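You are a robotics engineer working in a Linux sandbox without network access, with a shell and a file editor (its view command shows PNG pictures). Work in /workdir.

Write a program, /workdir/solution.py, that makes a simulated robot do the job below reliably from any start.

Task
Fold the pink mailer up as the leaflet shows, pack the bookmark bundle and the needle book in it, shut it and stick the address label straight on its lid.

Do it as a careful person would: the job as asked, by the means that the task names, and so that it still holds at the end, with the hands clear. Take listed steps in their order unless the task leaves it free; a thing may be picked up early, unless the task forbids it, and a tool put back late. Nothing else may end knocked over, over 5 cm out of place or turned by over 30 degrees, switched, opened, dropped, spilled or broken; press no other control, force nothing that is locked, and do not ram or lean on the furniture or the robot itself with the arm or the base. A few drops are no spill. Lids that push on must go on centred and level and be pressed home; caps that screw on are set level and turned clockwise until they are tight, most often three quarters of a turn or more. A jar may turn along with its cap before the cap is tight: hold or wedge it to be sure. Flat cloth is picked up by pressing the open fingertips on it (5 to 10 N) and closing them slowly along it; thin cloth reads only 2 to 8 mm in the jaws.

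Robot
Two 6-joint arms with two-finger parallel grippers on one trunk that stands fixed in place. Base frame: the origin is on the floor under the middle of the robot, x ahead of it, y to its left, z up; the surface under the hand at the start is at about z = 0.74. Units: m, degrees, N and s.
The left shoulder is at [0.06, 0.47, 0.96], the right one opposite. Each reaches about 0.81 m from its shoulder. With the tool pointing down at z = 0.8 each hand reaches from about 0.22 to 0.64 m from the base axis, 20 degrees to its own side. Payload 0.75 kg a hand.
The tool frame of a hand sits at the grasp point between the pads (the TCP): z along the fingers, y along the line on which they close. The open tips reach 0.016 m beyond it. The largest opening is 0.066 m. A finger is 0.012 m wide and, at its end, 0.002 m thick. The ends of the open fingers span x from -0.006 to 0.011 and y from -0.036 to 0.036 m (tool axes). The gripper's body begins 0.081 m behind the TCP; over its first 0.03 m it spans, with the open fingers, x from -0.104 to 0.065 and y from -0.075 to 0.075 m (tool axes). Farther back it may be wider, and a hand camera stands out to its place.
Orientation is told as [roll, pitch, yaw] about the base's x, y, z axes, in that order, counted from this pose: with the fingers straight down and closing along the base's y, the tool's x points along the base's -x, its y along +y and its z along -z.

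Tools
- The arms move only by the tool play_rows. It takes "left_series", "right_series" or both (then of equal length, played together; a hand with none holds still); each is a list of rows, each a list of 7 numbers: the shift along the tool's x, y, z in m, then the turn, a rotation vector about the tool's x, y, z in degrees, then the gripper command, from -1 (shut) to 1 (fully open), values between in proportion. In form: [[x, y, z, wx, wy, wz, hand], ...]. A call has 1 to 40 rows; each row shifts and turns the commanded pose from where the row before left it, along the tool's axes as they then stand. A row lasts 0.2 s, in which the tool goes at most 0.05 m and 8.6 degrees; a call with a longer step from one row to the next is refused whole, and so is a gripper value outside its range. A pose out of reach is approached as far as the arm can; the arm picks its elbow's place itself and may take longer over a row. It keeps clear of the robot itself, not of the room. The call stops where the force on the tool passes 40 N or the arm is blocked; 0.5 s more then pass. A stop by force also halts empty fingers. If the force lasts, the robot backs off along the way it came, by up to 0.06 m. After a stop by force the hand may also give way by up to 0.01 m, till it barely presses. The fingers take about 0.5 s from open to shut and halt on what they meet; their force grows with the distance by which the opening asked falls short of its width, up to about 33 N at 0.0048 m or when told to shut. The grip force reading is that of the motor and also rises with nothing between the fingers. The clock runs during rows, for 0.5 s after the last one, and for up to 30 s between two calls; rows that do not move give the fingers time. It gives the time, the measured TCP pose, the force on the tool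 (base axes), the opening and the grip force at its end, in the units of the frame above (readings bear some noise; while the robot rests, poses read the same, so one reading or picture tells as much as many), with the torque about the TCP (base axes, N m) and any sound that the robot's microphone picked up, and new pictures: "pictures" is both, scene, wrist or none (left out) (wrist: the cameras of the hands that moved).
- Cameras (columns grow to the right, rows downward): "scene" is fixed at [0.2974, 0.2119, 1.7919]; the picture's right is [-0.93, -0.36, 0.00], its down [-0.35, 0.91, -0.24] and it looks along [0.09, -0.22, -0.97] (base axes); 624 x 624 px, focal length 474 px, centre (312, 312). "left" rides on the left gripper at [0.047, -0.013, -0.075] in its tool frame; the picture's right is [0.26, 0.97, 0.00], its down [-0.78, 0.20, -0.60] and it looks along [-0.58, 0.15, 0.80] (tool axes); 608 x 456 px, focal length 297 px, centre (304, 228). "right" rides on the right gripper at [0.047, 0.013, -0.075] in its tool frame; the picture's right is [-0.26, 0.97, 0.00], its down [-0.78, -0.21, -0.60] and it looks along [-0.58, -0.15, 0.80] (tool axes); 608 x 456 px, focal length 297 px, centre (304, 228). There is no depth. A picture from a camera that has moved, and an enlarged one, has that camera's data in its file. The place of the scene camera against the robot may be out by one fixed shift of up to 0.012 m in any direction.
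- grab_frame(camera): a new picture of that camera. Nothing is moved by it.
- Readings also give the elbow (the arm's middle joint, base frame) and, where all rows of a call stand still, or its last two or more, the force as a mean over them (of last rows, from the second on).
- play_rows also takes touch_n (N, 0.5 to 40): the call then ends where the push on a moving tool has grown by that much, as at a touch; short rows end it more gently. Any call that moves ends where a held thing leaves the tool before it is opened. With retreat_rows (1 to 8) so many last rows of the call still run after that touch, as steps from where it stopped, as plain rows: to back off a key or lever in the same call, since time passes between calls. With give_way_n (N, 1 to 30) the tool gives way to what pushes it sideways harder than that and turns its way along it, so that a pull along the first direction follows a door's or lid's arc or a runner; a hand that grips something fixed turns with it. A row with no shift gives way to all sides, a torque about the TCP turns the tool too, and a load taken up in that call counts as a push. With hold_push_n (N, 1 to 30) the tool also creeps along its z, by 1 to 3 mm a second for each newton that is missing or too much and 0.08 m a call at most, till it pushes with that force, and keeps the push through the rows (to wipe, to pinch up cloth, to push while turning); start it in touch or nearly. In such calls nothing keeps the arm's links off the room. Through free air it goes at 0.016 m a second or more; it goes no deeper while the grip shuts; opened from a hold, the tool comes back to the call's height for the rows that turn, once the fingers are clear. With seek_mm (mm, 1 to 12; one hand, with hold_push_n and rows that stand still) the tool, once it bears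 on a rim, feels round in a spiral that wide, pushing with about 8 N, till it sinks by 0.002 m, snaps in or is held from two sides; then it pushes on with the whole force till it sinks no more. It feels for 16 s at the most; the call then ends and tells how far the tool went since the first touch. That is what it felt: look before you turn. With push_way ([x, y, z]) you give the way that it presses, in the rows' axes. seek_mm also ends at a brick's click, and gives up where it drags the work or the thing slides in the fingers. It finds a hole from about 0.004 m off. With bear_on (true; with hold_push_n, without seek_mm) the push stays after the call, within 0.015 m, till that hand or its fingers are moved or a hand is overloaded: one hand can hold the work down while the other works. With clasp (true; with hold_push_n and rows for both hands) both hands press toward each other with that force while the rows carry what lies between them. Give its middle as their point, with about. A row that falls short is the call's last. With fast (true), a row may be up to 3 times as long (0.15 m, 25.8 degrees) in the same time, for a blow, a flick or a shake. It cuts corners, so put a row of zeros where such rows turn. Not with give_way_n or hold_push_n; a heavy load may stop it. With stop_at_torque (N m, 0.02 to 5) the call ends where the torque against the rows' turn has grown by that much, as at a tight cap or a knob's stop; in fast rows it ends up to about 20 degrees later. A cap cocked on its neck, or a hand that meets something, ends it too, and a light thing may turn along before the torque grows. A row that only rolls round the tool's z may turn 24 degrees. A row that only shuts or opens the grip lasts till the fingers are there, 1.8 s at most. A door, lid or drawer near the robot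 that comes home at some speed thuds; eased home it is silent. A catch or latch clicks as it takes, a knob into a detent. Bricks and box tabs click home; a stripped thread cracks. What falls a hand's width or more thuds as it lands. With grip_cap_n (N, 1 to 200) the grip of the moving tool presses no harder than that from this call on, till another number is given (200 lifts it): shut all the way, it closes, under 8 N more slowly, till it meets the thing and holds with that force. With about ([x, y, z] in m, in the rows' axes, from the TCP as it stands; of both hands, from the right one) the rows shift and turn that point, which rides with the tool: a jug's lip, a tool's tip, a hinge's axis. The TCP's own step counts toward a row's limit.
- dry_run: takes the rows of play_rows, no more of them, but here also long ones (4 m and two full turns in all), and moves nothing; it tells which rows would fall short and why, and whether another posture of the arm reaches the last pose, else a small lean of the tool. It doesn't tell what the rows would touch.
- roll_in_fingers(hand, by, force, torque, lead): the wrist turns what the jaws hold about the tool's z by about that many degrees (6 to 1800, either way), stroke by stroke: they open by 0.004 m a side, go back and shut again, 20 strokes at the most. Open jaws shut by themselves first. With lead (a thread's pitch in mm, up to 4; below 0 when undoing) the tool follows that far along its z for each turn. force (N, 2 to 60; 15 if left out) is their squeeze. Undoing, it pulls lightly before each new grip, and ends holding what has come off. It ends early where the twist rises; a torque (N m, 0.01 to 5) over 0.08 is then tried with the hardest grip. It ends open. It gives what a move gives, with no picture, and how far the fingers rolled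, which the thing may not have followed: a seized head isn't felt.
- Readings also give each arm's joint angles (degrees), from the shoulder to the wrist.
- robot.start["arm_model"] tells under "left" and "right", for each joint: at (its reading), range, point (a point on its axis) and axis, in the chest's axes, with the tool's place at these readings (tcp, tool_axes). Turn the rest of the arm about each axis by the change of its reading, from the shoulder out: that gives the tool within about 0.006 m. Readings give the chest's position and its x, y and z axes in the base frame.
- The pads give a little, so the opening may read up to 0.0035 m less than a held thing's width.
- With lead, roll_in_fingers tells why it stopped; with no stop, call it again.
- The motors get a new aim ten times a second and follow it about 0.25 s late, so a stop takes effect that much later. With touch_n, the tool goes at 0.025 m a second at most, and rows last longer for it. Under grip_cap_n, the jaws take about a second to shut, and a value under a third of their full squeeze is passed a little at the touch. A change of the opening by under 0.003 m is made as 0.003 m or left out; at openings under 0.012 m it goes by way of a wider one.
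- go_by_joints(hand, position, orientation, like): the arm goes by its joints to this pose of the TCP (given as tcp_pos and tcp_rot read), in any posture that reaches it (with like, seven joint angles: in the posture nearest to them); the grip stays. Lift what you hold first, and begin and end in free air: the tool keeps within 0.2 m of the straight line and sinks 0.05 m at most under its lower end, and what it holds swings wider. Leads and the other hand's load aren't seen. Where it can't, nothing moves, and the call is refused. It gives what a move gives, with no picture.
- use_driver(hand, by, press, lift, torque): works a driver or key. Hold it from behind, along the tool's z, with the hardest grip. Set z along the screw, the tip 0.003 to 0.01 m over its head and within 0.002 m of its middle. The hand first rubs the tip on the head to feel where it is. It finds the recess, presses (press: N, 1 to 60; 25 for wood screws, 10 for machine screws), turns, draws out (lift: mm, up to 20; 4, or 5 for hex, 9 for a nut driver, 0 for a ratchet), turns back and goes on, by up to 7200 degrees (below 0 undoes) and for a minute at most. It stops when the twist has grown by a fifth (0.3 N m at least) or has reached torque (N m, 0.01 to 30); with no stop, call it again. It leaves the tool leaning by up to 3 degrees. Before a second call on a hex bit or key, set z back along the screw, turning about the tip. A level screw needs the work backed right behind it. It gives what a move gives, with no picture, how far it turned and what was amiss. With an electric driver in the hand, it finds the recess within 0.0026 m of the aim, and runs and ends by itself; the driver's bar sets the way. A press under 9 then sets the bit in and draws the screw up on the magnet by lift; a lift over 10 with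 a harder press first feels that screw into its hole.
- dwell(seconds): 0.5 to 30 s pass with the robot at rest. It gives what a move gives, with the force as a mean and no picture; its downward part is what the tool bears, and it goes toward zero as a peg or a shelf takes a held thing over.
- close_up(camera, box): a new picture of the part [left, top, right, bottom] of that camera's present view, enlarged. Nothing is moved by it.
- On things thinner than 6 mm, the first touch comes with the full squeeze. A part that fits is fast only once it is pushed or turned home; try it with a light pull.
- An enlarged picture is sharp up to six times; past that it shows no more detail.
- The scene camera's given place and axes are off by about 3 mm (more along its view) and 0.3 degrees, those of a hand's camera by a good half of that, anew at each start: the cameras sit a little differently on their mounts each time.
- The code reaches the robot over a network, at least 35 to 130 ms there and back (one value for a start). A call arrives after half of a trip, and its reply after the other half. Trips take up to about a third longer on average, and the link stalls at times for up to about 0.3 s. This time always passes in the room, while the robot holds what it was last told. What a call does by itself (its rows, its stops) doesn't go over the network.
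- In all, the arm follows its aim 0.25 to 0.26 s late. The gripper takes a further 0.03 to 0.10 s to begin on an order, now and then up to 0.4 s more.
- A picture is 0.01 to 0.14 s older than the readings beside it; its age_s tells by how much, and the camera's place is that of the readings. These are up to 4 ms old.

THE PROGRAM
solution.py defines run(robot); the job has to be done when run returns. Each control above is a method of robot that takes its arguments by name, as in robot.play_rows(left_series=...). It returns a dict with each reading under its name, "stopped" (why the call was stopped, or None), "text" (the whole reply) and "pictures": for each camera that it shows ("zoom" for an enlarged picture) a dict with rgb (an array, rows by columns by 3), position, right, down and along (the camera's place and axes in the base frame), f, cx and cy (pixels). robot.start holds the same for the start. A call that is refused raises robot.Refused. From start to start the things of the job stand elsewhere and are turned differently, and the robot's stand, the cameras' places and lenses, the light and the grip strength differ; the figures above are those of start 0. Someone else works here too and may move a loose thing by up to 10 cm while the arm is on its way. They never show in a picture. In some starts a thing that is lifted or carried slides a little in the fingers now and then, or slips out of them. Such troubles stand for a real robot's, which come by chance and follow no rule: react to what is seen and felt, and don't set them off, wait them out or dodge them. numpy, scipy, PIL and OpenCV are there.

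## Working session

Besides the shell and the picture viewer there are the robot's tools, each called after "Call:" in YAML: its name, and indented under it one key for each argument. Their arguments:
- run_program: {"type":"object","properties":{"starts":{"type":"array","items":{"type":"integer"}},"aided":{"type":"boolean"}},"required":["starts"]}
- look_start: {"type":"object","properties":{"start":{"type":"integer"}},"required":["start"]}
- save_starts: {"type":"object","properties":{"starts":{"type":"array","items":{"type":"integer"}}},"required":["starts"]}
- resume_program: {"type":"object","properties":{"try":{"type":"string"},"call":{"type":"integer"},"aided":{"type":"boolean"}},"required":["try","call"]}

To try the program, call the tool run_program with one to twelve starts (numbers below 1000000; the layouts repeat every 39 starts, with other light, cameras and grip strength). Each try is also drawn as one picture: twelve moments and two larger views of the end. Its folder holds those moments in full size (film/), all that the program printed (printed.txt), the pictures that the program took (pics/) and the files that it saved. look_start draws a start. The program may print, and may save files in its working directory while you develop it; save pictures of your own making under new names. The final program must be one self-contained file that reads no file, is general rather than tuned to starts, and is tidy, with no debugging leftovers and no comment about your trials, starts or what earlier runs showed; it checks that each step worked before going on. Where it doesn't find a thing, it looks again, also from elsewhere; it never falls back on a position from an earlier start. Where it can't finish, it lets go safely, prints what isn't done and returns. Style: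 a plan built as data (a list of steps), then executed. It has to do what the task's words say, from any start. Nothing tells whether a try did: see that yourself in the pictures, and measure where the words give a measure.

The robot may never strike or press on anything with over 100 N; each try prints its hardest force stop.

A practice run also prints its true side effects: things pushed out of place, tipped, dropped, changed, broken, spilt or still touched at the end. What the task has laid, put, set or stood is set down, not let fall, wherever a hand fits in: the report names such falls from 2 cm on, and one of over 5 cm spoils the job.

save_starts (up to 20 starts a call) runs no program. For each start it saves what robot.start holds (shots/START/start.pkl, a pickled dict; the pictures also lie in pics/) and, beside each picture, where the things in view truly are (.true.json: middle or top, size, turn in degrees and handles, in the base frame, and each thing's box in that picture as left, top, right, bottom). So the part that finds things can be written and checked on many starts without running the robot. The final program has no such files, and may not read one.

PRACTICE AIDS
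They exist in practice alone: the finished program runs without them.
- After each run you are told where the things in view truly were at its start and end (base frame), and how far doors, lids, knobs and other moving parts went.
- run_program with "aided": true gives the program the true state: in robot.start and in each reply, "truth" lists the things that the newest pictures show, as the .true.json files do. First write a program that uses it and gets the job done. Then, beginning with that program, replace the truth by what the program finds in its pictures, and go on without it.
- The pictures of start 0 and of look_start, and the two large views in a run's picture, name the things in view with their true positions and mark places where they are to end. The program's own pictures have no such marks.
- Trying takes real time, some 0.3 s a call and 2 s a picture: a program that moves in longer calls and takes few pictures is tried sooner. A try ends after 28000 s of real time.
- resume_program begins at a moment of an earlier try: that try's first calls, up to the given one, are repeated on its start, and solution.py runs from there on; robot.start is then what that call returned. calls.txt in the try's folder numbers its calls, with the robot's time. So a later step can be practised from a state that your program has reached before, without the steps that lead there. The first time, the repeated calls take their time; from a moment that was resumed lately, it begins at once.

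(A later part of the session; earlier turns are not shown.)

Call:
run_program:
  starts: [156,157,159,160,162,163,165,166,168,169,171,172]
  aided: true

```text
start 156: the program ran to its end; ended at 1339 s after 911 calls; force stops 0; side effects: none; picture: runs/106_start156/film.png
truly, at the start (base frame, m): pink mailer middle [0.357, -0.019, 0.741], turned -114.0 degrees; bookmark bundle middle [0.459, 0.282, 0.753], turned 134.0 degrees; pink mailer inside top [0.36, -0.021, 0.743], turned -114.0 degrees; needle book middle [0.538, 0.352, 0.753], turned 128.0 degrees; address label middle [0.399, -0.416, 0.815], turned -65.0 degrees; pink mailer left front ear middle [0.33, 0.114, 0.741], turned to -0.0 degrees (shut 90.0, open 0.0); pink mailer left outer wall middle [0.406, 0.091, 0.741], turned to -0.0 degrees (shut 90.0, open 0.0); pink mailer left wall top middle [0.42, 0.121, 0.741], turned to -0.0 degrees (shut 90.0, open 0.0); pink mailer left inner wall middle [0.433, 0.15, 0.741], turned to -0.0 degrees (shut 90.0, open 0.0); pink mailer front wall middle [0.283, 0.014, 0.741], turned to 0.0 degrees (shut 90.0, open 0.0); pink mailer left back ear middle [0.475, 0.048, 0.741], turned to 0.0 degrees (shut 90.0, open 0.0); pink mailer right front ear middle [0.239, -0.086, 0.741], turned to -0.0 degrees (shut 90.0, open 0.0); pink mailer right outer wall middle [0.307, -0.129, 0.741], turned to -0.0 degrees (shut 90.0, open 0.0); pink mailer right wall top middle [0.294, -0.159, 0.741], turned to -0.0 degrees (shut 90.0, open 0.0); pink mailer right inner wall middle [0.28, -0.188, 0.741], turned to 0.0 degrees (shut 90.0, open 0.0); pink mailer back wall middle [0.431, -0.053, 0.741], turned to -0.0 degrees (shut 90.0, open 0.0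)
truly, at the end (base frame, m): pink mailer middle [0.35, 0.024, 0.741], turned -75.0 degrees; address label middle [0.363, 0.008, 0.8], turned -75.0 degrees; label feeder middle [0.443, -0.396, 0.777], turned -65.0 degrees; white order tray middle [0.501, 0.318, 0.746], turned 132.0 degrees; pink mailer left wall top middle [0.327, 0.109, 0.8], turned to 93.0 degrees (shut 90.0, open 0.0); pink mailer left outer wall middle [0.327, 0.112, 0.771], turned to 89.5 degrees (shut 90.0, open 0.0); pink mailer left inner wall middle [0.328, 0.105, 0.771], turned to 86.3 degrees (shut 90.0, open 0.0); pink mailer left lid wing middle [0.331, 0.1, 0.777], turned to 94.9 degrees (shut 90.0, open 0.0); pink mailer left front ear middle [0.299, 0.101, 0.77], turned to 89.4 degrees (shut 90.0, open 0.0); pink mailer right wall top middle [0.373, -0.06, 0.8], turned to 93.3 degrees (shut 90.0, open 0.0); pink mailer right front ear middle [0.344, -0.068, 0.77], turned to 89.4 degrees (shut 90.0, open 0.0); pink mailer right outer wall middle [0.374, -0.064, 0.771], turned to 89.5 degrees (shut 90.0, open 0.0); pink mailer right inner wall middle [0.372, -0.057, 0.771], turned to 86.0 degrees (shut 90.0, open 0.0); pink mailer right lid wing middle [0.371, -0.05, 0.777], turned to 95.0 degrees (shut 90.0, open 0.0); yellow t-shirt middle [0.601, -0.629, 0.78], its own corners (two of the hem, then the upper outer ends) [[0.587, -0.66, 0.751], [0.597, -0.602, 0.747], [0.571, -0.544, 0.746], [0.654, -0.68, 0.746]], the middle of its top edge [0.604, -0.587, 0.791], 17% lying open; pink mailer lid middle [0.35, 0.024, 0.798], turned to 91.5 degrees (shut 90.0, open 0.0)
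truly, parts that move: pink mailer left front ear turns from 90 (shut) to 0 (open) degrees: -0 at the start, -29.3 to 160.9 on the way, 89.4 at the end; pink mailer left outer wall turns from 90 (shut) to 0 (open) degrees: -0 at the start, -5 to 90.5 on the way, 89.5 at the end; pink mailer left wall top turns from 90 (shut) to 0 (open) degrees: -0 at the start, -0.5 to 97.7 on the way, 93 at the end; pink mailer left inner wall turns from 90 (shut) to 0 (open) degrees: -0 at the start, -0 to 114.9 on the way, 86.3 at the end; pink mailer front wall turns from 90 (shut) to 0 (open) degrees: 0 at the start, 0 to 146.9 on the way, 89.3 at the end; pink mailer left back ear turns from 90 (shut) to 0 (open) degrees: 0 at the start, -54.3 to 159 on the way, 89.5 at the end; pink mailer right front ear turns from 90 (shut) to 0 (open) degrees: -0 at the start, -27.9 to 161.5 on the way, 89.4 at the end; pink mailer right outer wall turns from 90 (shut) to 0 (open) degrees: -0 at the start, -5.7 to 90.6 on the way, 89.5 at the end
calls 911 sim 1338 real 1148

start 157: the program ran to its end; ended at 1370 s after 948 calls; force stops 0; side effects: none; picture: runs/106_start157/film.png
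truly, at the start (base frame, m): pink mailer middle [0.324, 0.002, 0.741], turned -99.0 degrees; bookmark bundle middle [0.444, 0.355, 0.753], turned 40.0 degrees; pink mailer inside top [0.328, 0.001, 0.743], turned -99.0 degrees; needle book middle [0.508, 0.272, 0.753], turned 34.0 degrees; address label middle [0.363, -0.39, 0.815], turned -95.0 degrees; pink mailer right outer wall middle [0.306, -0.118, 0.741], turned to -0.0 degrees (shut 90.0, open 0.0); pink mailer right back ear middle [0.387, -0.119, 0.741], turned to 0.0 degrees (shut 90.0, open 0.0); pink mailer right wall top middle [0.301, -0.15, 0.741], turned to -0.0 degrees (shut 90.0, open 0.0); pink mailer left inner wall middle [0.352, 0.185, 0.741], turned to -0.0 degrees (shut 90.0, open 0.0); pink mailer right inner wall middle [0.297, -0.182, 0.741], turned to -0.0 degrees (shut 90.0, open 0.0); pink mailer left wall top middle [0.347, 0.153, 0.741], turned to -0.0 degrees (shut 90.0, open 0.0); pink mailer right front ear middle [0.229, -0.095, 0.741], turned to -0.0 degrees (shut 90.0, open 0.0); pink mailer left outer wall middle [0.342, 0.121, 0.741], turned to -0.0 degrees (shut 90.0, open 0.0); pink mailer back wall middle [0.404, -0.01, 0.741], turned to -0.0 degrees (shut 90.0, open 0.0); pink mailer left back ear middle [0.419, 0.098, 0.741], turned to 0.0 degrees (shut 90.0, open 0.0); pink mailer right lid wing middle [0.468, -0.122, 0.741], turned to 0.0 degrees (shut 90.0, open 0.0)
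truly, at the end (base frame, m): pink mailer middle [0.363, 0.033, 0.741], turned -90.0 degrees; address label middle [0.366, 0.016, 0.8], turned -91.0 degrees; label feeder middle [0.411, -0.395, 0.777], turned -95.0 degrees; white order tray middle [0.477, 0.312, 0.746], turned 38.0 degrees; pink mailer left wall top middle [0.363, 0.12, 0.8], turned to 93.2 degrees (shut 90.0, open 0.0); pink mailer left front ear middle [0.334, 0.12, 0.77], turned to 89.4 degrees (shut 90.0, open 0.0); pink mailer left outer wall middle [0.363, 0.124, 0.771], turned to 89.5 degrees (shut 90.0, open 0.0); pink mailer left inner wall middle [0.363, 0.116, 0.771], turned to 86.1 degrees (shut 90.0, open 0.0); pink mailer left lid wing middle [0.364, 0.11, 0.777], turned to 95.1 degrees (shut 90.0, open 0.0); pink mailer right wall top middle [0.363, -0.055, 0.8], turned to 91.2 degrees (shut 90.0, open 0.0); pink mailer right front ear middle [0.333, -0.055, 0.77], turned to 89.4 degrees (shut 90.0, open 0.0); pink mailer right outer wall middle [0.363, -0.059, 0.771], turned to 89.5 degrees (shut 90.0, open 0.0); yellow t-shirt middle [0.551, -0.629, 0.78], its own corners (two of the hem, then the upper outer ends) [[0.537, -0.66, 0.751], [0.547, -0.602, 0.747], [0.521, -0.544, 0.746], [0.604, -0.68, 0.746]], the middle of its top edge [0.554, -0.587, 0.791], 17% lying open; pink mailer right inner wall middle [0.363, -0.051, 0.772], turned to 88.1 degrees (shut 90.0, open 0.0); pink mailer right lid wing middle [0.364, -0.045, 0.777], turned to 94.2 degrees (shut 90.0, open 0.0); pink mailer lid middle [0.363, 0.033, 0.798], turned to 91.5 degrees (shut 90.0, open 0.0)
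truly, parts that move: pink mailer right outer wall turns from 90 (shut) to 0 (open) degrees: -0 at the start, -7.4 to 90.6 on the way, 89.5 at the end; pink mailer right back ear turns from 90 (shut) to 0 (open) degrees: 0 at the start, -26.1 to 162.9 on the way, 89.5 at the end; pink mailer right wall top turns from 90 (shut) to 0 (open) degrees: -0 at the start, -0.4 to 98.4 on the way, 91.2 at the end; pink mailer left inner wall turns from 90 (shut) to 0 (open) degrees: -0 at the start, -0 to 117.1 on the way, 86.1 at the end; pink mailer right inner wall turns from 90 (shut) to 0 (open) degrees: -0 at the start, -0 to 117.5 on the way, 88.1 at the end; pink mailer left wall top turns from 90 (shut) to 0 (open) degrees: -0 at the start, -0.4 to 95.7 on the way, 93.2 at the end; pink mailer right front ear turns from 90 (shut) to 0 (open) degrees: -0 at the start, -27.9 to 160.3 on the way, 89.4 at the end; pink mailer left outer wall turns from 90 (shut) to 0 (open) degrees: -0 at the start, -5.4 to 90.7 on the way, 89.5 at the end
calls 948 sim 1370 real 1138

start 159: the program ran to its end; ended at 1268 s after 854 calls; force stops 0; side effects: none; picture: runs/106_start159/film.png
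truly, at the start (base frame, m): pink mailer middle [0.345, -0.04, 0.741], turned -106.0 degrees; bookmark bundle middle [0.514, 0.212, 0.753], turned 163.0 degrees; pink mailer inside top [0.349, -0.041, 0.743], turned -106.0 degrees; needle book middle [0.548, 0.311, 0.753], turned 157.0 degrees; address label middle [0.432, -0.42, 0.815], turned -82.0 degrees; pink mailer right back ear middle [0.391, -0.168, 0.741], turned to 0.0 degrees (shut 90.0, open 0.0); pink mailer right outer wall middle [0.312, -0.156, 0.741], turned to -0.0 degrees (shut 90.0, open 0.0); pink mailer back wall middle [0.423, -0.063, 0.741], turned to -0.0 degrees (shut 90.0, open 0.0); pink mailer right lid wing middle [0.472, -0.182, 0.741], turned to 0.0 degrees (shut 90.0, open 0.0); pink mailer right wall top middle [0.303, -0.188, 0.741], turned to -0.0 degrees (shut 90.0, open 0.0); pink mailer lid middle [0.5, -0.085, 0.741], turned to -0.0 degrees (shut 90.0, open 0.0); pink mailer right inner wall middle [0.294, -0.218, 0.741], turned to -0.0 degrees (shut 90.0, open 0.0); pink mailer left inner wall middle [0.397, 0.138, 0.741], turned to -0.0 degrees (shut 90.0, open 0.0); pink mailer right front ear middle [0.239, -0.124, 0.741], turned to -0.0 degrees (shut 90.0, open 0.0); pink mailer left wall top middle [0.388, 0.107, 0.741], turned to -0.0 degrees (shut 90.0, open 0.0); pink mailer front wall middle [0.268, -0.018, 0.741], turned to 0.0 degrees (shut 90.0, open 0.0)
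truly, at the end (base frame, m): pink mailer middle [0.382, 0.033, 0.741], turned -77.0 degrees; address label middle [0.388, 0.013, 0.8], turned -77.0 degrees; label feeder middle [0.48, -0.413, 0.777], turned -81.0 degrees; pink mailer left wall top middle [0.363, 0.118, 0.8], turned to 93.0 degrees (shut 90.0, open 0.0); white order tray middle [0.532, 0.264, 0.746], turned 161.0 degrees; pink mailer left outer wall middle [0.362, 0.122, 0.771], turned to 89.5 degrees (shut 90.0, open 0.0); pink mailer left front ear middle [0.334, 0.112, 0.77], turned to 89.4 degrees (shut 90.0, open 0.0); pink mailer left inner wall middle [0.364, 0.115, 0.771], turned to 86.3 degrees (shut 90.0, open 0.0); pink mailer left lid wing middle [0.366, 0.109, 0.777], turned to 93.7 degrees (shut 90.0, open 0.0); pink mailer right front ear middle [0.372, -0.059, 0.77], turned to 89.4 degrees (shut 90.0, open 0.0); pink mailer right wall top middle [0.401, -0.053, 0.8], turned to 93.3 degrees (shut 90.0, open 0.0); pink mailer right outer wall middle [0.402, -0.056, 0.771], turned to 89.5 degrees (shut 90.0, open 0.0); pink mailer lid middle [0.382, 0.033, 0.798], turned to 91.5 degrees (shut 90.0, open 0.0); pink mailer right inner wall middle [0.4, -0.049, 0.771], turned to 86.0 degrees (shut 90.0, open 0.0); pink mailer right lid wing middle [0.4, -0.044, 0.777], turned to 92.2 degrees (shut 90.0, open 0.0); yellow t-shirt middle [0.6, -0.63, 0.78], its own corners (two of the hem, then the upper outer ends) [[0.587, -0.66, 0.751], [0.596, -0.602, 0.747], [0.571, -0.544, 0.746], [0.654, -0.68, 0.746]], the middle of its top edge [0.604, -0.587, 0.791], 17% lying open
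truly, parts that move: pink mailer right back ear turns from 90 (shut) to 0 (open) degrees: 0 at the start, -61.5 to 164.8 on the way, 89.5 at the end; pink mailer right outer wall turns from 90 (shut) to 0 (open) degrees: -0 at the start, -7.8 to 90.8 on the way, 89.5 at the end; pink mailer back wall turns from 90 (shut) to 0 (open) degrees: -0 at the start, -0.1 to 155.7 on the way, 91.2 at the end; pink mailer right lid wing turns from 90 (shut) to 0 (open) degrees: 0 at the start, 0 to 161.4 on the way, 92.2 at the end; pink mailer right wall top turns from 90 (shut) to 0 (open) degrees: -0 at the start, -0.3 to 98.5 on the way, 93.3 at the end; pink mailer lid turns from 90 (shut) to 0 (open) degrees: -0 at the start, -60.2 to 91.5 on the way, 91.5 at the end; pink mailer right inner wall turns from 90 (shut) to 0 (open) degrees: -0 at the start, -0 to 114.3 on the way, 86 at the end; pink mailer left inner wall turns from 90 (shut) to 0 (open) degrees: -0 at the start, -0 to 115.8 on the way, 86.3 at the end
calls 854 sim 1268 real 1057

start 160: the program ran to its end; ended at 1281 s after 890 calls; force stops 0; side effects: none; picture: runs/106_start160/film.png
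truly, at the start (base frame, m): pink mailer middle [0.344, -0.038, 0.741], turned -114.0 degrees; bookmark bundle middle [0.506, 0.251, 0.753], turned 177.0 degrees; pink mailer inside top [0.347, -0.04, 0.743], turned -114.0 degrees; needle book middle [0.515, 0.355, 0.753], turned 171.0 degrees; address label middle [0.413, -0.4, 0.815], turned -98.0 degrees; pink mailer right back ear middle [0.372, -0.171, 0.741], turned to 0.0 degrees (shut 90.0, open 0.0); pink mailer right lid wing middle [0.45, -0.196, 0.741], turned to 0.0 degrees (shut 90.0, open 0.0); pink mailer right outer wall middle [0.295, -0.148, 0.741], turned to -0.0 degrees (shut 90.0, open 0.0); pink mailer right wall top middle [0.281, -0.178, 0.741], turned to -0.0 degrees (shut 90.0, open 0.0); pink mailer back wall middle [0.418, -0.071, 0.741], turned to -0.0 degrees (shut 90.0, open 0.0); pink mailer right inner wall middle [0.268, -0.208, 0.741], turned to -0.0 degrees (shut 90.0, open 0.0); pink mailer lid middle [0.49, -0.104, 0.741], turned to -0.0 degrees (shut 90.0, open 0.0); pink mailer left inner wall middle [0.419, 0.131, 0.741], turned to -0.0 degrees (shut 90.0, open 0.0); pink mailer left wall top middle [0.406, 0.102, 0.741], turned to -0.0 degrees (shut 90.0, open 0.0); pink mailer left front ear middle [0.316, 0.094, 0.741], turned to -0.0 degrees (shut 90.0, open 0.0); pink mailer right front ear middle [0.226, -0.106, 0.741], turned to -0.0 degrees (shut 90.0, open 0.0)
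truly, at the end (base frame, m): pink mailer middle [0.345, 0.024, 0.741], turned -76.0 degrees; address label middle [0.353, 0.008, 0.8], turned -77.0 degrees; label feeder middle [0.456, -0.408, 0.777], turned -98.0 degrees; white order tray middle [0.51, 0.305, 0.746], turned 175.0 degrees; pink mailer left wall top middle [0.324, 0.109, 0.8], turned to 93.6 degrees (shut 90.0, open 0.0); pink mailer left outer wall middle [0.323, 0.112, 0.771], turned to 89.5 degrees (shut 90.0, open 0.0); pink mailer left inner wall middle [0.325, 0.105, 0.771], turned to 85.7 degrees (shut 90.0, open 0.0); pink mailer left lid wing middle [0.328, 0.101, 0.777], turned to 91.5 degrees (shut 90.0, open 0.0); pink mailer left front ear middle [0.296, 0.102, 0.77], turned to 89.4 degrees (shut 90.0, open 0.0); pink mailer right wall top middle [0.366, -0.062, 0.8], turned to 93.8 degrees (shut 90.0, open 0.0); pink mailer right front ear middle [0.337, -0.068, 0.77], turned to 89.4 degrees (shut 90.0, open 0.0); pink mailer right outer wall middle [0.367, -0.065, 0.771], turned to 89.5 degrees (shut 90.0, open 0.0); pink mailer right inner wall middle [0.365, -0.058, 0.771], turned to 85.5 degrees (shut 90.0, open 0.0); pink mailer right lid wing middle [0.365, -0.051, 0.777], turned to 95.7 degrees (shut 90.0, open 0.0); pink mailer lid middle [0.345, 0.024, 0.798], turned to 91.5 degrees (shut 90.0, open 0.0); pink mailer back wall middle [0.394, 0.036, 0.771], turned to 91.2 degrees (shut 90.0, open 0.0)
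truly, parts that move: pink mailer right back ear turns from 90 (shut) to 0 (open) degrees: 0 at the start, -62 to 162.7 on the way, 89.5 at the end; pink mailer right lid wing turns from 90 (shut) to 0 (open) degrees: 0 at the start, 0 to 162.8 on the way, 95.7 at the end; pink mailer right outer wall turns from 90 (shut) to 0 (open) degrees: -0 at the start, -6.8 to 90.6 on the way, 89.5 at the end; pink mailer right wall top turns from 90 (shut) to 0 (open) degrees: -0 at the start, -0.4 to 98.4 on the way, 93.8 at the end; pink mailer back wall turns from 90 (shut) to 0 (open) degrees: -0 at the start, -0.2 to 155.9 on the way, 91.2 at the end; pink mailer right inner wall turns from 90 (shut) to 0 (open) degrees: -0 at the start, -0 to 114.4 on the way, 85.5 at the end; pink mailer lid turns from 90 (shut) to 0 (open) degrees: -0 at the start, -61.4 to 91.5 on the way, 91.5 at the end; pink mailer left inner wall turns from 90 (shut) to 0 (open) degrees: -0 at the start, -0 to 111.6 on the way, 85.7 at the end
calls 890 sim 1281 real 1087

start 162: the program ran to its end; ended at 1298 s after 924 calls; force stops 0; side effects: none; picture: runs/106_start162/film.png
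truly, at the start (base frame, m): pink mailer middle [0.338, 0.009, 0.741], turned -82.0 degrees; bookmark bundle middle [0.361, 0.292, 0.753], turned -174.0 degrees; pink mailer inside top [0.342, 0.01, 0.743], turned -82.0 degrees; needle book middle [0.353, 0.396, 0.753], turned -180.0 degrees; address label middle [0.356, -0.395, 0.815], turned -91.0 degrees; pink mailer right outer wall middle [0.354, -0.11, 0.741], turned to -0.0 degrees (shut 90.0, open 0.0); pink mailer right wall top middle [0.358, -0.143, 0.741], turned to -0.0 degrees (shut 90.0, open 0.0); pink mailer right front ear middle [0.273, -0.11, 0.741], turned to -0.0 degrees (shut 90.0, open 0.0); pink mailer right inner wall middle [0.362, -0.174, 0.741], turned to -0.0 degrees (shut 90.0, open 0.0); pink mailer right back ear middle [0.431, -0.089, 0.741], turned to 0.0 degrees (shut 90.0, open 0.0); pink mailer front wall middle [0.258, -0.001, 0.741], turned to 0.0 degrees (shut 90.0, open 0.0); pink mailer left inner wall middle [0.313, 0.193, 0.741], turned to -0.0 degrees (shut 90.0, open 0.0); pink mailer left wall top middle [0.317, 0.161, 0.741], turned to -0.0 degrees (shut 90.0, open 0.0); pink mailer left back ear middle [0.402, 0.129, 0.741], turned to 0.0 degrees (shut 90.0, open 0.0); pink mailer left outer wall middle [0.322, 0.129, 0.741], turned to -0.0 degrees (shut 90.0, open 0.0); pink mailer back wall middle [0.418, 0.02, 0.741], turned to -0.0 degrees (shut 90.0, open 0.0)
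truly, at the end (base frame, m): pink mailer middle [0.358, 0.023, 0.741], turned -86.0 degrees; address label middle [0.363, 0.004, 0.8], turned -86.0 degrees; label feeder middle [0.405, -0.396, 0.777], turned -90.0 degrees; white order tray middle [0.357, 0.346, 0.746], turned -176.0 degrees; pink mailer left wall top middle [0.352, 0.111, 0.8], turned to 93.1 degrees (shut 90.0, open 0.0); pink mailer left outer wall middle [0.352, 0.114, 0.771], turned to 89.5 degrees (shut 90.0, open 0.0); pink mailer left front ear middle [0.323, 0.108, 0.77], turned to 89.4 degrees (shut 90.0, open 0.0); pink mailer left inner wall middle [0.352, 0.107, 0.771], turned to 86.1 degrees (shut 90.0, open 0.0); pink mailer left lid wing middle [0.354, 0.102, 0.777], turned to 91.6 degrees (shut 90.0, open 0.0); pink mailer right wall top middle [0.364, -0.064, 0.8], turned to 93.5 degrees (shut 90.0, open 0.0); yellow t-shirt middle [0.551, -0.629, 0.78], its own corners (two of the hem, then the upper outer ends) [[0.537, -0.66, 0.751], [0.547, -0.602, 0.747], [0.521, -0.544, 0.746], [0.604, -0.68, 0.746]], the middle of its top edge [0.554, -0.587, 0.791], 17% lying open; pink mailer right front ear middle [0.335, -0.066, 0.77], turned to 89.4 degrees (shut 90.0, open 0.0); pink mailer right outer wall middle [0.364, -0.068, 0.771], turned to 89.5 degrees (shut 90.0, open 0.0); pink mailer right inner wall middle [0.364, -0.061, 0.771], turned to 85.8 degrees (shut 90.0, open 0.0); pink mailer right lid wing middle [0.365, -0.054, 0.777], turned to 94.6 degrees (shut 90.0, open 0.0); pink mailer lid middle [0.358, 0.023, 0.798], turned to 91.5 degrees (shut 90.0, open 0.0)
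truly, parts that move: pink mailer right outer wall turns from 90 (shut) to 0 (open) degrees: -0 at the start, -5.8 to 90.6 on the way, 89.5 at the end; pink mailer right wall top turns from 90 (shut) to 0 (open) degrees: -0 at the start, -0.3 to 98.5 on the way, 93.5 at the end; pink mailer right front ear turns from 90 (shut) to 0 (open) degrees: -0 at the start, -28.4 to 159.6 on the way, 89.4 at the end; pink mailer right inner wall turns from 90 (shut) to 0 (open) degrees: -0 at the start, -0 to 119.1 on the way, 85.8 at the end; pink mailer right back ear turns from 90 (shut) to 0 (open) degrees: 0 at the start, -56.8 to 162.5 on the way, 89.4 at the end; pink mailer front wall turns from 90 (shut) to 0 (open) degrees: 0 at the start, 0 to 147.1 on the way, 89.3 at the end; pink mailer left inner wall turns from 90 (shut) to 0 (open) degrees: -0 at the start, -0 to 117.9 on the way, 86.1 at the end; pink mailer left wall top turns from 90 (shut) to 0 (open) degrees: -0 at the start, -0.6 to 97.9 on the way, 93.1 at the end
calls 924 sim 1298 real 1104

start 163: the program ran to its end; ended at 1243 s after 875 calls; force stops 0; side effects: none; picture: runs/106_start163/film.png
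truly, at the start (base frame, m): pink mailer middle [0.341, -0.089, 0.741], turned -82.0 degrees; bookmark bundle middle [0.414, 0.317, 0.753], turned 103.0 degrees; pink mailer inside top [0.345, -0.089, 0.743], turned -82.0 degrees; needle book middle [0.518, 0.337, 0.753], turned 97.0 degrees; address label middle [0.412, -0.387, 0.815], turned -97.0 degrees; white order tray middle [0.468, 0.327, 0.746], turned 101.0 degrees; pink mailer left inner wall middle [0.314, 0.094, 0.741], turned to -0.0 degrees (shut 90.0, open 0.0); pink mailer left back ear middle [0.404, 0.031, 0.741], turned to 0.0 degrees (shut 90.0, open 0.0); pink mailer left wall top middle [0.319, 0.063, 0.741], turned to -0.0 degrees (shut 90.0, open 0.0); pink mailer left lid wing middle [0.486, 0.034, 0.741], turned to 0.0 degrees (shut 90.0, open 0.0); pink mailer front wall middle [0.261, -0.101, 0.741], turned to 0.0 degrees (shut 90.0, open 0.0); pink mailer right outer wall middle [0.359, -0.208, 0.741], turned to -0.0 degrees (shut 90.0, open 0.0); pink mailer right front ear middle [0.278, -0.209, 0.741], turned to -0.0 degrees (shut 90.0, open 0.0); pink mailer back wall middle [0.422, -0.077, 0.741], turned to -0.0 degrees (shut 90.0, open 0.0); pink mailer left outer wall middle [0.324, 0.03, 0.741], turned to -0.0 degrees (shut 90.0, open 0.0); pink mailer right wall top middle [0.363, -0.241, 0.741], turned to -0.0 degrees (shut 90.0, open 0.0)
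truly, at the end (base frame, m): pink mailer middle [0.375, 0.03, 0.741], turned -79.0 degrees; address label middle [0.379, 0.01, 0.8], turned -79.0 degrees; label feeder middle [0.458, -0.393, 0.777], turned -97.0 degrees; white order tray middle [0.469, 0.327, 0.746], turned 101.0 degrees; pink mailer left wall top middle [0.358, 0.116, 0.8], turned to 93.5 degrees (shut 90.0, open 0.0); pink mailer left outer wall middle [0.357, 0.12, 0.771], turned to 89.5 degrees (shut 90.0, open 0.0); pink mailer left front ear middle [0.329, 0.111, 0.77], turned to 89.4 degrees (shut 90.0, open 0.0); pink mailer left inner wall middle [0.358, 0.113, 0.771], turned to 85.8 degrees (shut 90.0, open 0.0); pink mailer left lid wing middle [0.361, 0.107, 0.777], turned to 93.7 degrees (shut 90.0, open 0.0); pink mailer right wall top middle [0.391, -0.056, 0.8], turned to 93.8 degrees (shut 90.0, open 0.0); pink mailer right front ear middle [0.363, -0.061, 0.77], turned to 89.4 degrees (shut 90.0, open 0.0); pink mailer right outer wall middle [0.392, -0.059, 0.771], turned to 89.5 degrees (shut 90.0, open 0.0); pink mailer right inner wall middle [0.391, -0.052, 0.771], turned to 85.5 degrees (shut 90.0, open 0.0); pink mailer right lid wing middle [0.391, -0.047, 0.777], turned to 92.8 degrees (shut 90.0, open 0.0); pink mailer lid middle [0.375, 0.03, 0.798], turned to 91.5 degrees (shut 90.0, open 0.0); yellow t-shirt middle [0.6, -0.63, 0.78], its own corners (two of the hem, then the upper outer ends) [[0.587, -0.66, 0.751], [0.596, -0.602, 0.747], [0.571, -0.544, 0.746], [0.654, -0.68, 0.746]], the middle of its top edge [0.604, -0.587, 0.791], 17% lying open
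truly, parts that move: pink mailer left inner wall turns from 90 (shut) to 0 (open) degrees: -0 at the start, -0 to 113.5 on the way, 85.8 at the end; pink mailer left back ear turns from 90 (shut) to 0 (open) degrees: 0 at the start, -54.7 to 160.1 on the way, 89.5 at the end; pink mailer left wall top turns from 90 (shut) to 0 (open) degrees: -0 at the start, -0.2 to 96.5 on the way, 93.5 at the end; pink mailer left lid wing turns from 90 (shut) to 0 (open) degrees: 0 at the start, -1 to 159.5 on the way, 93.7 at the end; pink mailer front wall turns from 90 (shut) to 0 (open) degrees: 0 at the start, 0 to 146.3 on the way, 89.3 at the end; pink mailer right outer wall turns from 90 (shut) to 0 (open) degrees: -0 at the start, -8.1 to 90.6 on the way, 89.5 at the end; pink mailer right front ear turns from 90 (shut) to 0 (open) degrees: -0 at the start, -27.7 to 161.3 on the way, 89.4 at the end; pink mailer back wall turns from 90 (shut) to 0 (open) degrees: -0 at the start, -0.1 to 153.7 on the way, 91.1 at the end
Trouble: the needle book has moved.
calls 875 sim 1242 real 1070

start 165: the program ran to its end; ended at 1395 s after 902 calls; force stops 0; side effects: none; picture: runs/106_start165/film.png
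truly, at the start (base frame, m): pink mailer middle [0.325, -0.047, 0.741], turned -73.0 degrees; bookmark bundle middle [0.53, 0.314, 0.753], turned -123.0 degrees; pink mailer inside top [0.328, -0.046, 0.743], turned -73.0 degrees; needle book middle [0.444, 0.375, 0.753], turned -129.0 degrees; address label middle [0.373, -0.362, 0.815], turned -91.0 degrees; pink mailer right outer wall middle [0.36, -0.162, 0.741], turned to -0.0 degrees (shut 90.0, open 0.0); pink mailer right front ear middle [0.281, -0.176, 0.741], turned to -0.0 degrees (shut 90.0, open 0.0); pink mailer right wall top middle [0.37, -0.194, 0.741], turned to -0.0 degrees (shut 90.0, open 0.0); pink mailer front wall middle [0.247, -0.071, 0.741], turned to -0.0 degrees (shut 90.0, open 0.0); pink mailer right back ear middle [0.433, -0.129, 0.741], turned to 0.0 degrees (shut 90.0, open 0.0); pink mailer right inner wall middle [0.379, -0.224, 0.741], turned to -0.0 degrees (shut 90.0, open 0.0); pink mailer back wall middle [0.402, -0.023, 0.741], turned to -0.0 degrees (shut 90.0, open 0.0); pink mailer left inner wall middle [0.27, 0.13, 0.741], turned to -0.0 degrees (shut 90.0, open 0.0); pink mailer right lid wing middle [0.508, -0.096, 0.741], turned to 0.0 degrees (shut 90.0, open 0.0); pink mailer left back ear middle [0.368, 0.081, 0.741], turned to 0.0 degrees (shut 90.0, open 0.0); pink mailer left wall top middle [0.279, 0.099, 0.741], turned to -0.0 degrees (shut 90.0, open 0.0)
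truly, at the end (base frame, m): pink mailer middle [0.362, 0.046, 0.741], turned -80.0 degrees; address label middle [0.367, 0.025, 0.8], turned -80.0 degrees; label feeder middle [0.421, -0.364, 0.777], turned -91.0 degrees; white order tray middle [0.485, 0.346, 0.746], turned -125.0 degrees; pink mailer left wall top middle [0.347, 0.132, 0.8], turned to 93.0 degrees (shut 90.0, open 0.0); pink mailer left outer wall middle [0.346, 0.135, 0.771], turned to 89.5 degrees (shut 90.0, open 0.0); pink mailer left front ear middle [0.318, 0.127, 0.77], turned to 89.4 degrees (shut 90.0, open 0.0); pink mailer left inner wall middle [0.347, 0.128, 0.771], turned to 86.3 degrees (shut 90.0, open 0.0); pink mailer left lid wing middle [0.35, 0.122, 0.777], turned to 95.4 degrees (shut 90.0, open 0.0); pink mailer lid middle [0.363, 0.046, 0.798], turned to 91.5 degrees (shut 90.0, open 0.0); pink mailer right wall top middle [0.378, -0.041, 0.8], turned to 93.1 degrees (shut 90.0, open 0.0); pink mailer back wall middle [0.412, 0.055, 0.771], turned to 91.2 degrees (shut 90.0, open 0.0); pink mailer right front ear middle [0.349, -0.046, 0.77], turned to 89.4 degrees (shut 90.0, open 0.0); pink mailer tuck flap middle [0.314, 0.037, 0.77], turned to 88.1 degrees (shut 90.0, open 0.0); pink mailer front wall middle [0.311, 0.037, 0.771], turned to 89.3 degrees (shut 90.0, open 0.0); yellow t-shirt middle [0.6, -0.63, 0.78], its own corners (two of the hem, then the upper outer ends) [[0.587, -0.66, 0.751], [0.596, -0.602, 0.747], [0.571, -0.544, 0.746], [0.654, -0.68, 0.746]], the middle of its top edge [0.604, -0.587, 0.791], 17% lying open
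truly, parts that move: pink mailer right outer wall turns from 90 (shut) to 0 (open) degrees: -0 at the start, -5.3 to 90.6 on the way, 89.5 at the end; pink mailer right front ear turns from 90 (shut) to 0 (open) degrees: -0 at the start, -27.9 to 160.9 on the way, 89.4 at the end; pink mailer right wall top turns from 90 (shut) to 0 (open) degrees: -0 at the start, -0.2 to 98.4 on the way, 93.1 at the end; pink mailer front wall turns from 90 (shut) to 0 (open) degrees: -0 at the start, -0 to 146.4 on the way, 89.3 at the end; pink mailer right back ear turns from 90 (shut) to 0 (open) degrees: 0 at the start, -54.6 to 164.9 on the way, 89.5 at the end; pink mailer right inner wall turns from 90 (shut) to 0 (open) degrees: -0 at the start, -0 to 118.9 on the way, 86.2 at the end; pink mailer back wall turns from 90 (shut) to 0 (open) degrees: -0 at the start, -0 to 153.7 on the way, 91.2 at the end; pink mailer left inner wall turns from 90 (shut) to 0 (open) degrees: -0 at the start, -0 to 114.3 on the way, 86.3 at the end
calls 902 sim 1395 real 1143

start 166: the program ran to its end; ended at 1277 s after 870 calls; force stops 0; side effects: none; picture: runs/106_start166/film.png
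truly, at the start (base frame, m): pink mailer middle [0.313, 0.062, 0.741], turned -68.0 degrees; bookmark bundle middle [0.458, 0.464, 0.753], turned 25.0 degrees; pink mailer inside top [0.316, 0.064, 0.743], turned -68.0 degrees; needle book middle [0.499, 0.368, 0.753], turned 19.0 degrees; address label middle [0.365, -0.323, 0.815], turned -80.0 degrees; pink mailer left back ear middle [0.346, 0.194, 0.741], turned to 0.0 degrees (shut 90.0, open 0.0); pink mailer left lid wing middle [0.425, 0.215, 0.741], turned to 0.0 degrees (shut 90.0, open 0.0); pink mailer left wall top middle [0.256, 0.205, 0.741], turned to -0.0 degrees (shut 90.0, open 0.0); pink mailer left inner wall middle [0.244, 0.235, 0.741], turned to -0.0 degrees (shut 90.0, open 0.0); pink mailer left outer wall middle [0.268, 0.175, 0.741], turned to -0.0 degrees (shut 90.0, open 0.0); pink mailer right front ear middle [0.279, -0.069, 0.741], turned to -0.0 degrees (shut 90.0, open 0.0); pink mailer right outer wall middle [0.357, -0.05, 0.741], turned to -0.0 degrees (shut 90.0, open 0.0); pink mailer front wall middle [0.238, 0.033, 0.741], turned to 0.0 degrees (shut 90.0, open 0.0); pink mailer right wall top middle [0.369, -0.08, 0.741], turned to -0.0 degrees (shut 90.0, open 0.0); pink mailer back wall middle [0.388, 0.092, 0.741], turned to -0.0 degrees (shut 90.0, open 0.0); pink mailer lid middle [0.462, 0.121, 0.741], turned to -0.0 degrees (shut 90.0, open 0.0)
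truly, at the end (base frame, m): address label middle [0.384, 0.008, 0.8], turned -82.0 degrees; label feeder middle [0.412, -0.315, 0.777], turned -80.0 degrees; white order tray middle [0.479, 0.414, 0.746], turned 23.0 degrees; pink mailer left wall top middle [0.363, 0.113, 0.8], turned to 93.5 degrees (shut 90.0, open 0.0); pink mailer left outer wall middle [0.362, 0.116, 0.771], turned to 89.5 degrees (shut 90.0, open 0.0); pink mailer left front ear middle [0.334, 0.108, 0.77], turned to 89.4 degrees (shut 90.0, open 0.0); pink mailer left inner wall middle [0.363, 0.109, 0.771], turned to 85.8 degrees (shut 90.0, open 0.0); yellow t-shirt middle [0.55, -0.58, 0.78], its own corners (two of the hem, then the upper outer ends) [[0.537, -0.61, 0.751], [0.546, -0.552, 0.747], [0.521, -0.494, 0.746], [0.604, -0.63, 0.746]], the middle of its top edge [0.554, -0.537, 0.791], 17% lying open; pink mailer left lid wing middle [0.365, 0.104, 0.777], turned to 93.2 degrees (shut 90.0, open 0.0); pink mailer right wall top middle [0.391, -0.06, 0.8], turned to 93.5 degrees (shut 90.0, open 0.0); pink mailer right outer wall middle [0.392, -0.063, 0.771], turned to 89.5 degrees (shut 90.0, open 0.0); pink mailer right inner wall middle [0.391, -0.056, 0.771], turned to 85.8 degrees (shut 90.0, open 0.0); pink mailer right lid wing middle [0.391, -0.05, 0.777], turned to 94.1 degrees (shut 90.0, open 0.0); pink mailer lid middle [0.377, 0.026, 0.798], turned to 91.5 degrees (shut 90.0, open 0.0); pink mailer tuck flap middle [0.329, 0.018, 0.77], turned to 88.1 degrees (shut 90.0, open 0.0); pink mailer front wall middle [0.326, 0.018, 0.771], turned to 89.3 degrees (shut 90.0, open 0.0)
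truly, parts that move: pink mailer left back ear turns from 90 (shut) to 0 (open) degrees: 0 at the start, -63.9 to 163 on the way, 89.5 at the end; pink mailer left lid wing turns from 90 (shut) to 0 (open) degrees: 0 at the start, 0 to 160.4 on the way, 93.2 at the end; pink mailer left wall top turns from 90 (shut) to 0 (open) degrees: -0 at the start, -0.8 to 98.3 on the way, 93.5 at the end; pink mailer left inner wall turns from 90 (shut) to 0 (open) degrees: -0 at the start, -0 to 111.4 on the way, 85.8 at the end; pink mailer left outer wall turns from 90 (shut) to 0 (open) degrees: -0 at the start, -6.3 to 90.6 on the way, 89.5 at the end; pink mailer right front ear turns from 90 (shut) to 0 (open) degrees: -0 at the start, -32.4 to 160.6 on the way, 89.4 at the end; pink mailer right outer wall turns from 90 (shut) to 0 (open) degrees: -0 at the start, -7.5 to 90.6 on the way, 89.5 at the end; pink mailer front wall turns from 90 (shut) to 0 (open) degrees: 0 at the start, 0 to 147.9 on the way, 89.3 at the end
calls 870 sim 1277 real 1120

start 168: the program ran to its end; ended at 1319 s after 878 calls; force stops 0; side effects: none; picture: runs/106_start168/film.png
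truly, at the start (base frame, m): pink mailer middle [0.293, -0.063, 0.741], turned -110.0 degrees; bookmark bundle middle [0.442, 0.339, 0.753], turned 97.0 degrees; pink mailer inside top [0.296, -0.064, 0.743], turned -110.0 degrees; needle book middle [0.547, 0.348, 0.753], turned 91.0 degrees; address label middle [0.386, -0.423, 0.815], turned -77.0 degrees; pink mailer back wall middle [0.369, -0.09, 0.741], turned to -0.0 degrees (shut 90.0, open 0.0); pink mailer right back ear middle [0.33, -0.193, 0.741], turned to 0.0 degrees (shut 90.0, open 0.0); pink mailer right outer wall middle [0.252, -0.176, 0.741], turned to -0.0 degrees (shut 90.0, open 0.0); pink mailer lid middle [0.444, -0.117, 0.741], turned to -0.0 degrees (shut 90.0, open 0.0); pink mailer right lid wing middle [0.41, -0.212, 0.741], turned to 0.0 degrees (shut 90.0, open 0.0); pink mailer right wall top middle [0.241, -0.207, 0.741], turned to -0.0 degrees (shut 90.0, open 0.0); pink mailer front wall middle [0.217, -0.036, 0.741], turned to 0.0 degrees (shut 90.0, open 0.0); pink mailer left back ear middle [0.405, 0.014, 0.741], turned to 0.0 degrees (shut 90.0, open 0.0); pink mailer left inner wall middle [0.355, 0.111, 0.741], turned to -0.0 degrees (shut 90.0, open 0.0); pink mailer right front ear middle [0.181, -0.14, 0.741], turned to -0.0 degrees (shut 90.0, open 0.0); pink mailer left wall top middle [0.345, 0.081, 0.741], turned to -0.0 degrees (shut 90.0, open 0.0)
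truly, at the end (base frame, m): pink mailer middle [0.395, 0.031, 0.741], turned -81.0 degrees; address label middle [0.399, 0.012, 0.8], turned -81.0 degrees; label feeder middle [0.43, -0.413, 0.777], turned -78.0 degrees; white order tray middle [0.497, 0.344, 0.746], turned 95.0 degrees; pink mailer left wall top middle [0.38, 0.117, 0.8], turned to 93.3 degrees (shut 90.0, open 0.0); pink mailer left outer wall middle [0.38, 0.12, 0.771], turned to 89.5 degrees (shut 90.0, open 0.0); pink mailer left front ear middle [0.351, 0.112, 0.77], turned to 89.4 degrees (shut 90.0, open 0.0); pink mailer left inner wall middle [0.381, 0.113, 0.771], turned to 86.0 degrees (shut 90.0, open 0.0); pink mailer left lid wing middle [0.383, 0.108, 0.777], turned to 93.5 degrees (shut 90.0, open 0.0); yellow t-shirt middle [0.55, -0.63, 0.78], its own corners (two of the hem, then the upper outer ends) [[0.537, -0.66, 0.751], [0.546, -0.602, 0.747], [0.521, -0.544, 0.746], [0.604, -0.68, 0.746]], the middle of its top edge [0.554, -0.587, 0.791], 17% lying open; pink mailer right front ear middle [0.38, -0.061, 0.77], turned to 89.4 degrees (shut 90.0, open 0.0); pink mailer right wall top middle [0.409, -0.056, 0.8], turned to 93.6 degrees (shut 90.0, open 0.0); pink mailer right outer wall middle [0.409, -0.059, 0.771], turned to 89.5 degrees (shut 90.0, open 0.0); pink mailer right inner wall middle [0.408, -0.052, 0.771], turned to 85.7 degrees (shut 90.0, open 0.0); pink mailer right lid wing middle [0.408, -0.047, 0.777], turned to 93.1 degrees (shut 90.0, open 0.0); pink mailer lid middle [0.395, 0.031, 0.798], turned to 91.5 degrees (shut 90.0, open 0.0)
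truly, parts that move: pink mailer back wall turns from 90 (shut) to 0 (open) degrees: -0 at the start, -0 to 155.4 on the way, 91.2 at the end; pink mailer right back ear turns from 90 (shut) to 0 (open) degrees: 0 at the start, -60.4 to 165.7 on the way, 89.4 at the end; pink mailer right outer wall turns from 90 (shut) to 0 (open) degrees: -0 at the start, -7.9 to 90.7 on the way, 89.5 at the end; pink mailer lid turns from 90 (shut) to 0 (open) degrees: -0 at the start, -60.8 to 91.5 on the way, 91.5 at the end; pink mailer right lid wing turns from 90 (shut) to 0 (open) degrees: 0 at the start, 0 to 164.4 on the way, 93.1 at the end; pink mailer right wall top turns from 90 (shut) to 0 (open) degrees: -0 at the start, -0.8 to 98.4 on the way, 93.6 at the end; pink mailer front wall turns from 90 (shut) to 0 (open) degrees: 0 at the start, 0 to 146.6 on the way, 89.3 at the end; pink mailer left back ear turns from 90 (shut) to 0 (open) degrees: 0 at the start, -60.4 to 158.9 on the way, 89.5 at the end
calls 878 sim 1319 real 1131

start 169: the program ran to its end; ended at 1350 s after 901 calls; force stops 0; side effects: none; picture: runs/106_start169/film.png
truly, at the start (base frame, m): pink mailer middle [0.332, -0.012, 0.741], turned -103.0 degrees; bookmark bundle middle [0.454, 0.358, 0.753], turned 95.0 degrees; pink mailer inside top [0.336, -0.013, 0.743], turned -103.0 degrees; needle book middle [0.559, 0.364, 0.753], turned 89.0 degrees; address label middle [0.378, -0.301, 0.815], turned -90.0 degrees; pink mailer back wall middle [0.411, -0.03, 0.741], turned to -0.0 degrees (shut 90.0, open 0.0); pink mailer right outer wall middle [0.305, -0.129, 0.741], turned to -0.0 degrees (shut 90.0, open 0.0); white order tray middle [0.509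, 0.361, 0.746], turned 93.0 degrees; pink mailer right back ear middle [0.385, -0.137, 0.741], turned to 0.0 degrees (shut 90.0, open 0.0); pink mailer front wall middle [0.253, 0.006, 0.741], turned to 0.0 degrees (shut 90.0, open 0.0); pink mailer left inner wall middle [0.374, 0.169, 0.741], turned to -0.0 degrees (shut 90.0, open 0.0); pink mailer right wall top middle [0.297, -0.161, 0.741], turned to -0.0 degrees (shut 90.0, open 0.0); pink mailer right front ear middle [0.23, -0.101, 0.741], turned to -0.0 degrees (shut 90.0, open 0.0); pink mailer lid middle [0.488, -0.048, 0.741], turned to -0.0 degrees (shut 90.0, open 0.0); pink mailer right inner wall middle [0.29, -0.193, 0.741], turned to -0.0 degrees (shut 90.0, open 0.0); pink mailer left wall top middle [0.366, 0.137, 0.741], turned to -0.0 degrees (shut 90.0, open 0.0)
truly, at the end (base frame, m): pink mailer middle [0.368, 0.023, 0.741], turned -78.0 degrees; address label middle [0.372, 0.001, 0.8], turned -79.0 degrees; label feeder middle [0.427, -0.304, 0.777], turned -88.0 degrees; white order tray middle [0.509, 0.361, 0.746], turned 93.0 degrees; yellow t-shirt middle [0.55, -0.53, 0.78], its own corners (two of the hem, then the upper outer ends) [[0.537, -0.56, 0.751], [0.546, -0.502, 0.747], [0.521, -0.444, 0.746], [0.604, -0.58, 0.746]], the middle of its top edge [0.554, -0.487, 0.791], 17% lying open; pink mailer left wall top middle [0.349, 0.109, 0.8], turned to 93.3 degrees (shut 90.0, open 0.0); pink mailer left outer wall middle [0.348, 0.112, 0.771], turned to 89.5 degrees (shut 90.0, open 0.0); pink mailer left inner wall middle [0.35, 0.105, 0.771], turned to 86.0 degrees (shut 90.0, open 0.0); pink mailer left front ear middle [0.32, 0.103, 0.77], turned to 89.5 degrees (shut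 90.0, open 0.0); pink mailer left lid wing middle [0.352, 0.1, 0.777], turned to 92.9 degrees (shut 90.0, open 0.0); pink mailer right front ear middle [0.358, -0.068, 0.77], turned to 89.4 degrees (shut 90.0, open 0.0); pink mailer right wall top middle [0.387, -0.062, 0.8], turned to 93.4 degrees (shut 90.0, open 0.0); pink mailer right outer wall middle [0.387, -0.065, 0.771], turned to 89.5 degrees (shut 90.0, open 0.0); pink mailer right inner wall middle [0.386, -0.058, 0.771], turned to 85.9 degrees (shut 90.0, open 0.0); pink mailer right lid wing middle [0.386, -0.053, 0.777], turned to 93.5 degrees (shut 90.0, open 0.0); pink mailer lid middle [0.368, 0.024, 0.798], turned to 91.5 degrees (shut 90.0, open 0.0)
truly, parts that move: pink mailer back wall turns from 90 (shut) to 0 (open) degrees: -0 at the start, -0.1 to 155.9 on the way, 91.2 at the end; pink mailer right outer wall turns from 90 (shut) to 0 (open) degrees: -0 at the start, -8 to 90.5 on the way, 89.5 at the end; pink mailer right back ear turns from 90 (shut) to 0 (open) degrees: 0 at the start, -61.9 to 160.2 on the way, 89.5 at the end; pink mailer front wall turns from 90 (shut) to 0 (open) degrees: 0 at the start, 0 to 144.3 on the way, 89.3 at the end; pink mailer left inner wall turns from 90 (shut) to 0 (open) degrees: -0 at the start, -0 to 113 on the way, 86 at the end; pink mailer right wall top turns from 90 (shut) to 0 (open) degrees: -0 at the start, -0.2 to 98.5 on the way, 93.4 at the end; pink mailer right front ear turns from 90 (shut) to 0 (open) degrees: -0 at the start, -22.3 to 158.6 on the way, 89.4 at the end; pink mailer lid turns from 90 (shut) to 0 (open) degrees: -0 at the start, -61.1 to 91.5 on the way, 91.5 at the end
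calls 901 sim 1350 real 1102

start 171: the program ran to its end; ended at 1265 s after 868 calls; force stops 0; side effects: none; picture: runs/106_start171/film.png
truly, at the start (base frame, m): pink mailer middle [0.355, 0.021, 0.741], turned -85.0 degrees; bookmark bundle middle [0.568, 0.413, 0.753], turned -8.0 degrees; pink mailer inside top [0.359, 0.022, 0.743], turned -85.0 degrees; needle book middle [0.55, 0.309, 0.753], turned -14.0 degrees; address label middle [0.392, -0.383, 0.815], turned -79.0 degrees; pink mailer left wall top middle [0.343, 0.174, 0.741], turned to -0.0 degrees (shut 90.0, open 0.0); pink mailer left inner wall middle [0.34, 0.206, 0.741], turned to -0.0 degrees (shut 90.0, open 0.0); pink mailer left outer wall middle [0.346, 0.141, 0.741], turned to -0.0 degrees (shut 90.0, open 0.0); pink mailer left back ear middle [0.426, 0.137, 0.741], turned to 0.0 degrees (shut 90.0, open 0.0); pink mailer left front ear middle [0.267, 0.124, 0.741], turned to -0.0 degrees (shut 90.0, open 0.0); pink mailer left lid wing middle [0.507, 0.135, 0.741], turned to 0.0 degrees (shut 90.0, open 0.0); pink mailer right front ear middle [0.285, -0.095, 0.741], turned to -0.0 degrees (shut 90.0, open 0.0); pink mailer back wall middle [0.436, 0.028, 0.741], turned to -0.0 degrees (shut 90.0, open 0.0); pink mailer right outer wall middle [0.365, -0.099, 0.741], turned to -0.0 degrees (shut 90.0, open 0.0); pink mailer front wall middle [0.275, 0.015, 0.741], turned to 0.0 degrees (shut 90.0, open 0.0); pink mailer right wall top middle [0.368, -0.132, 0.741], turned to -0.0 degrees (shut 90.0, open 0.0)
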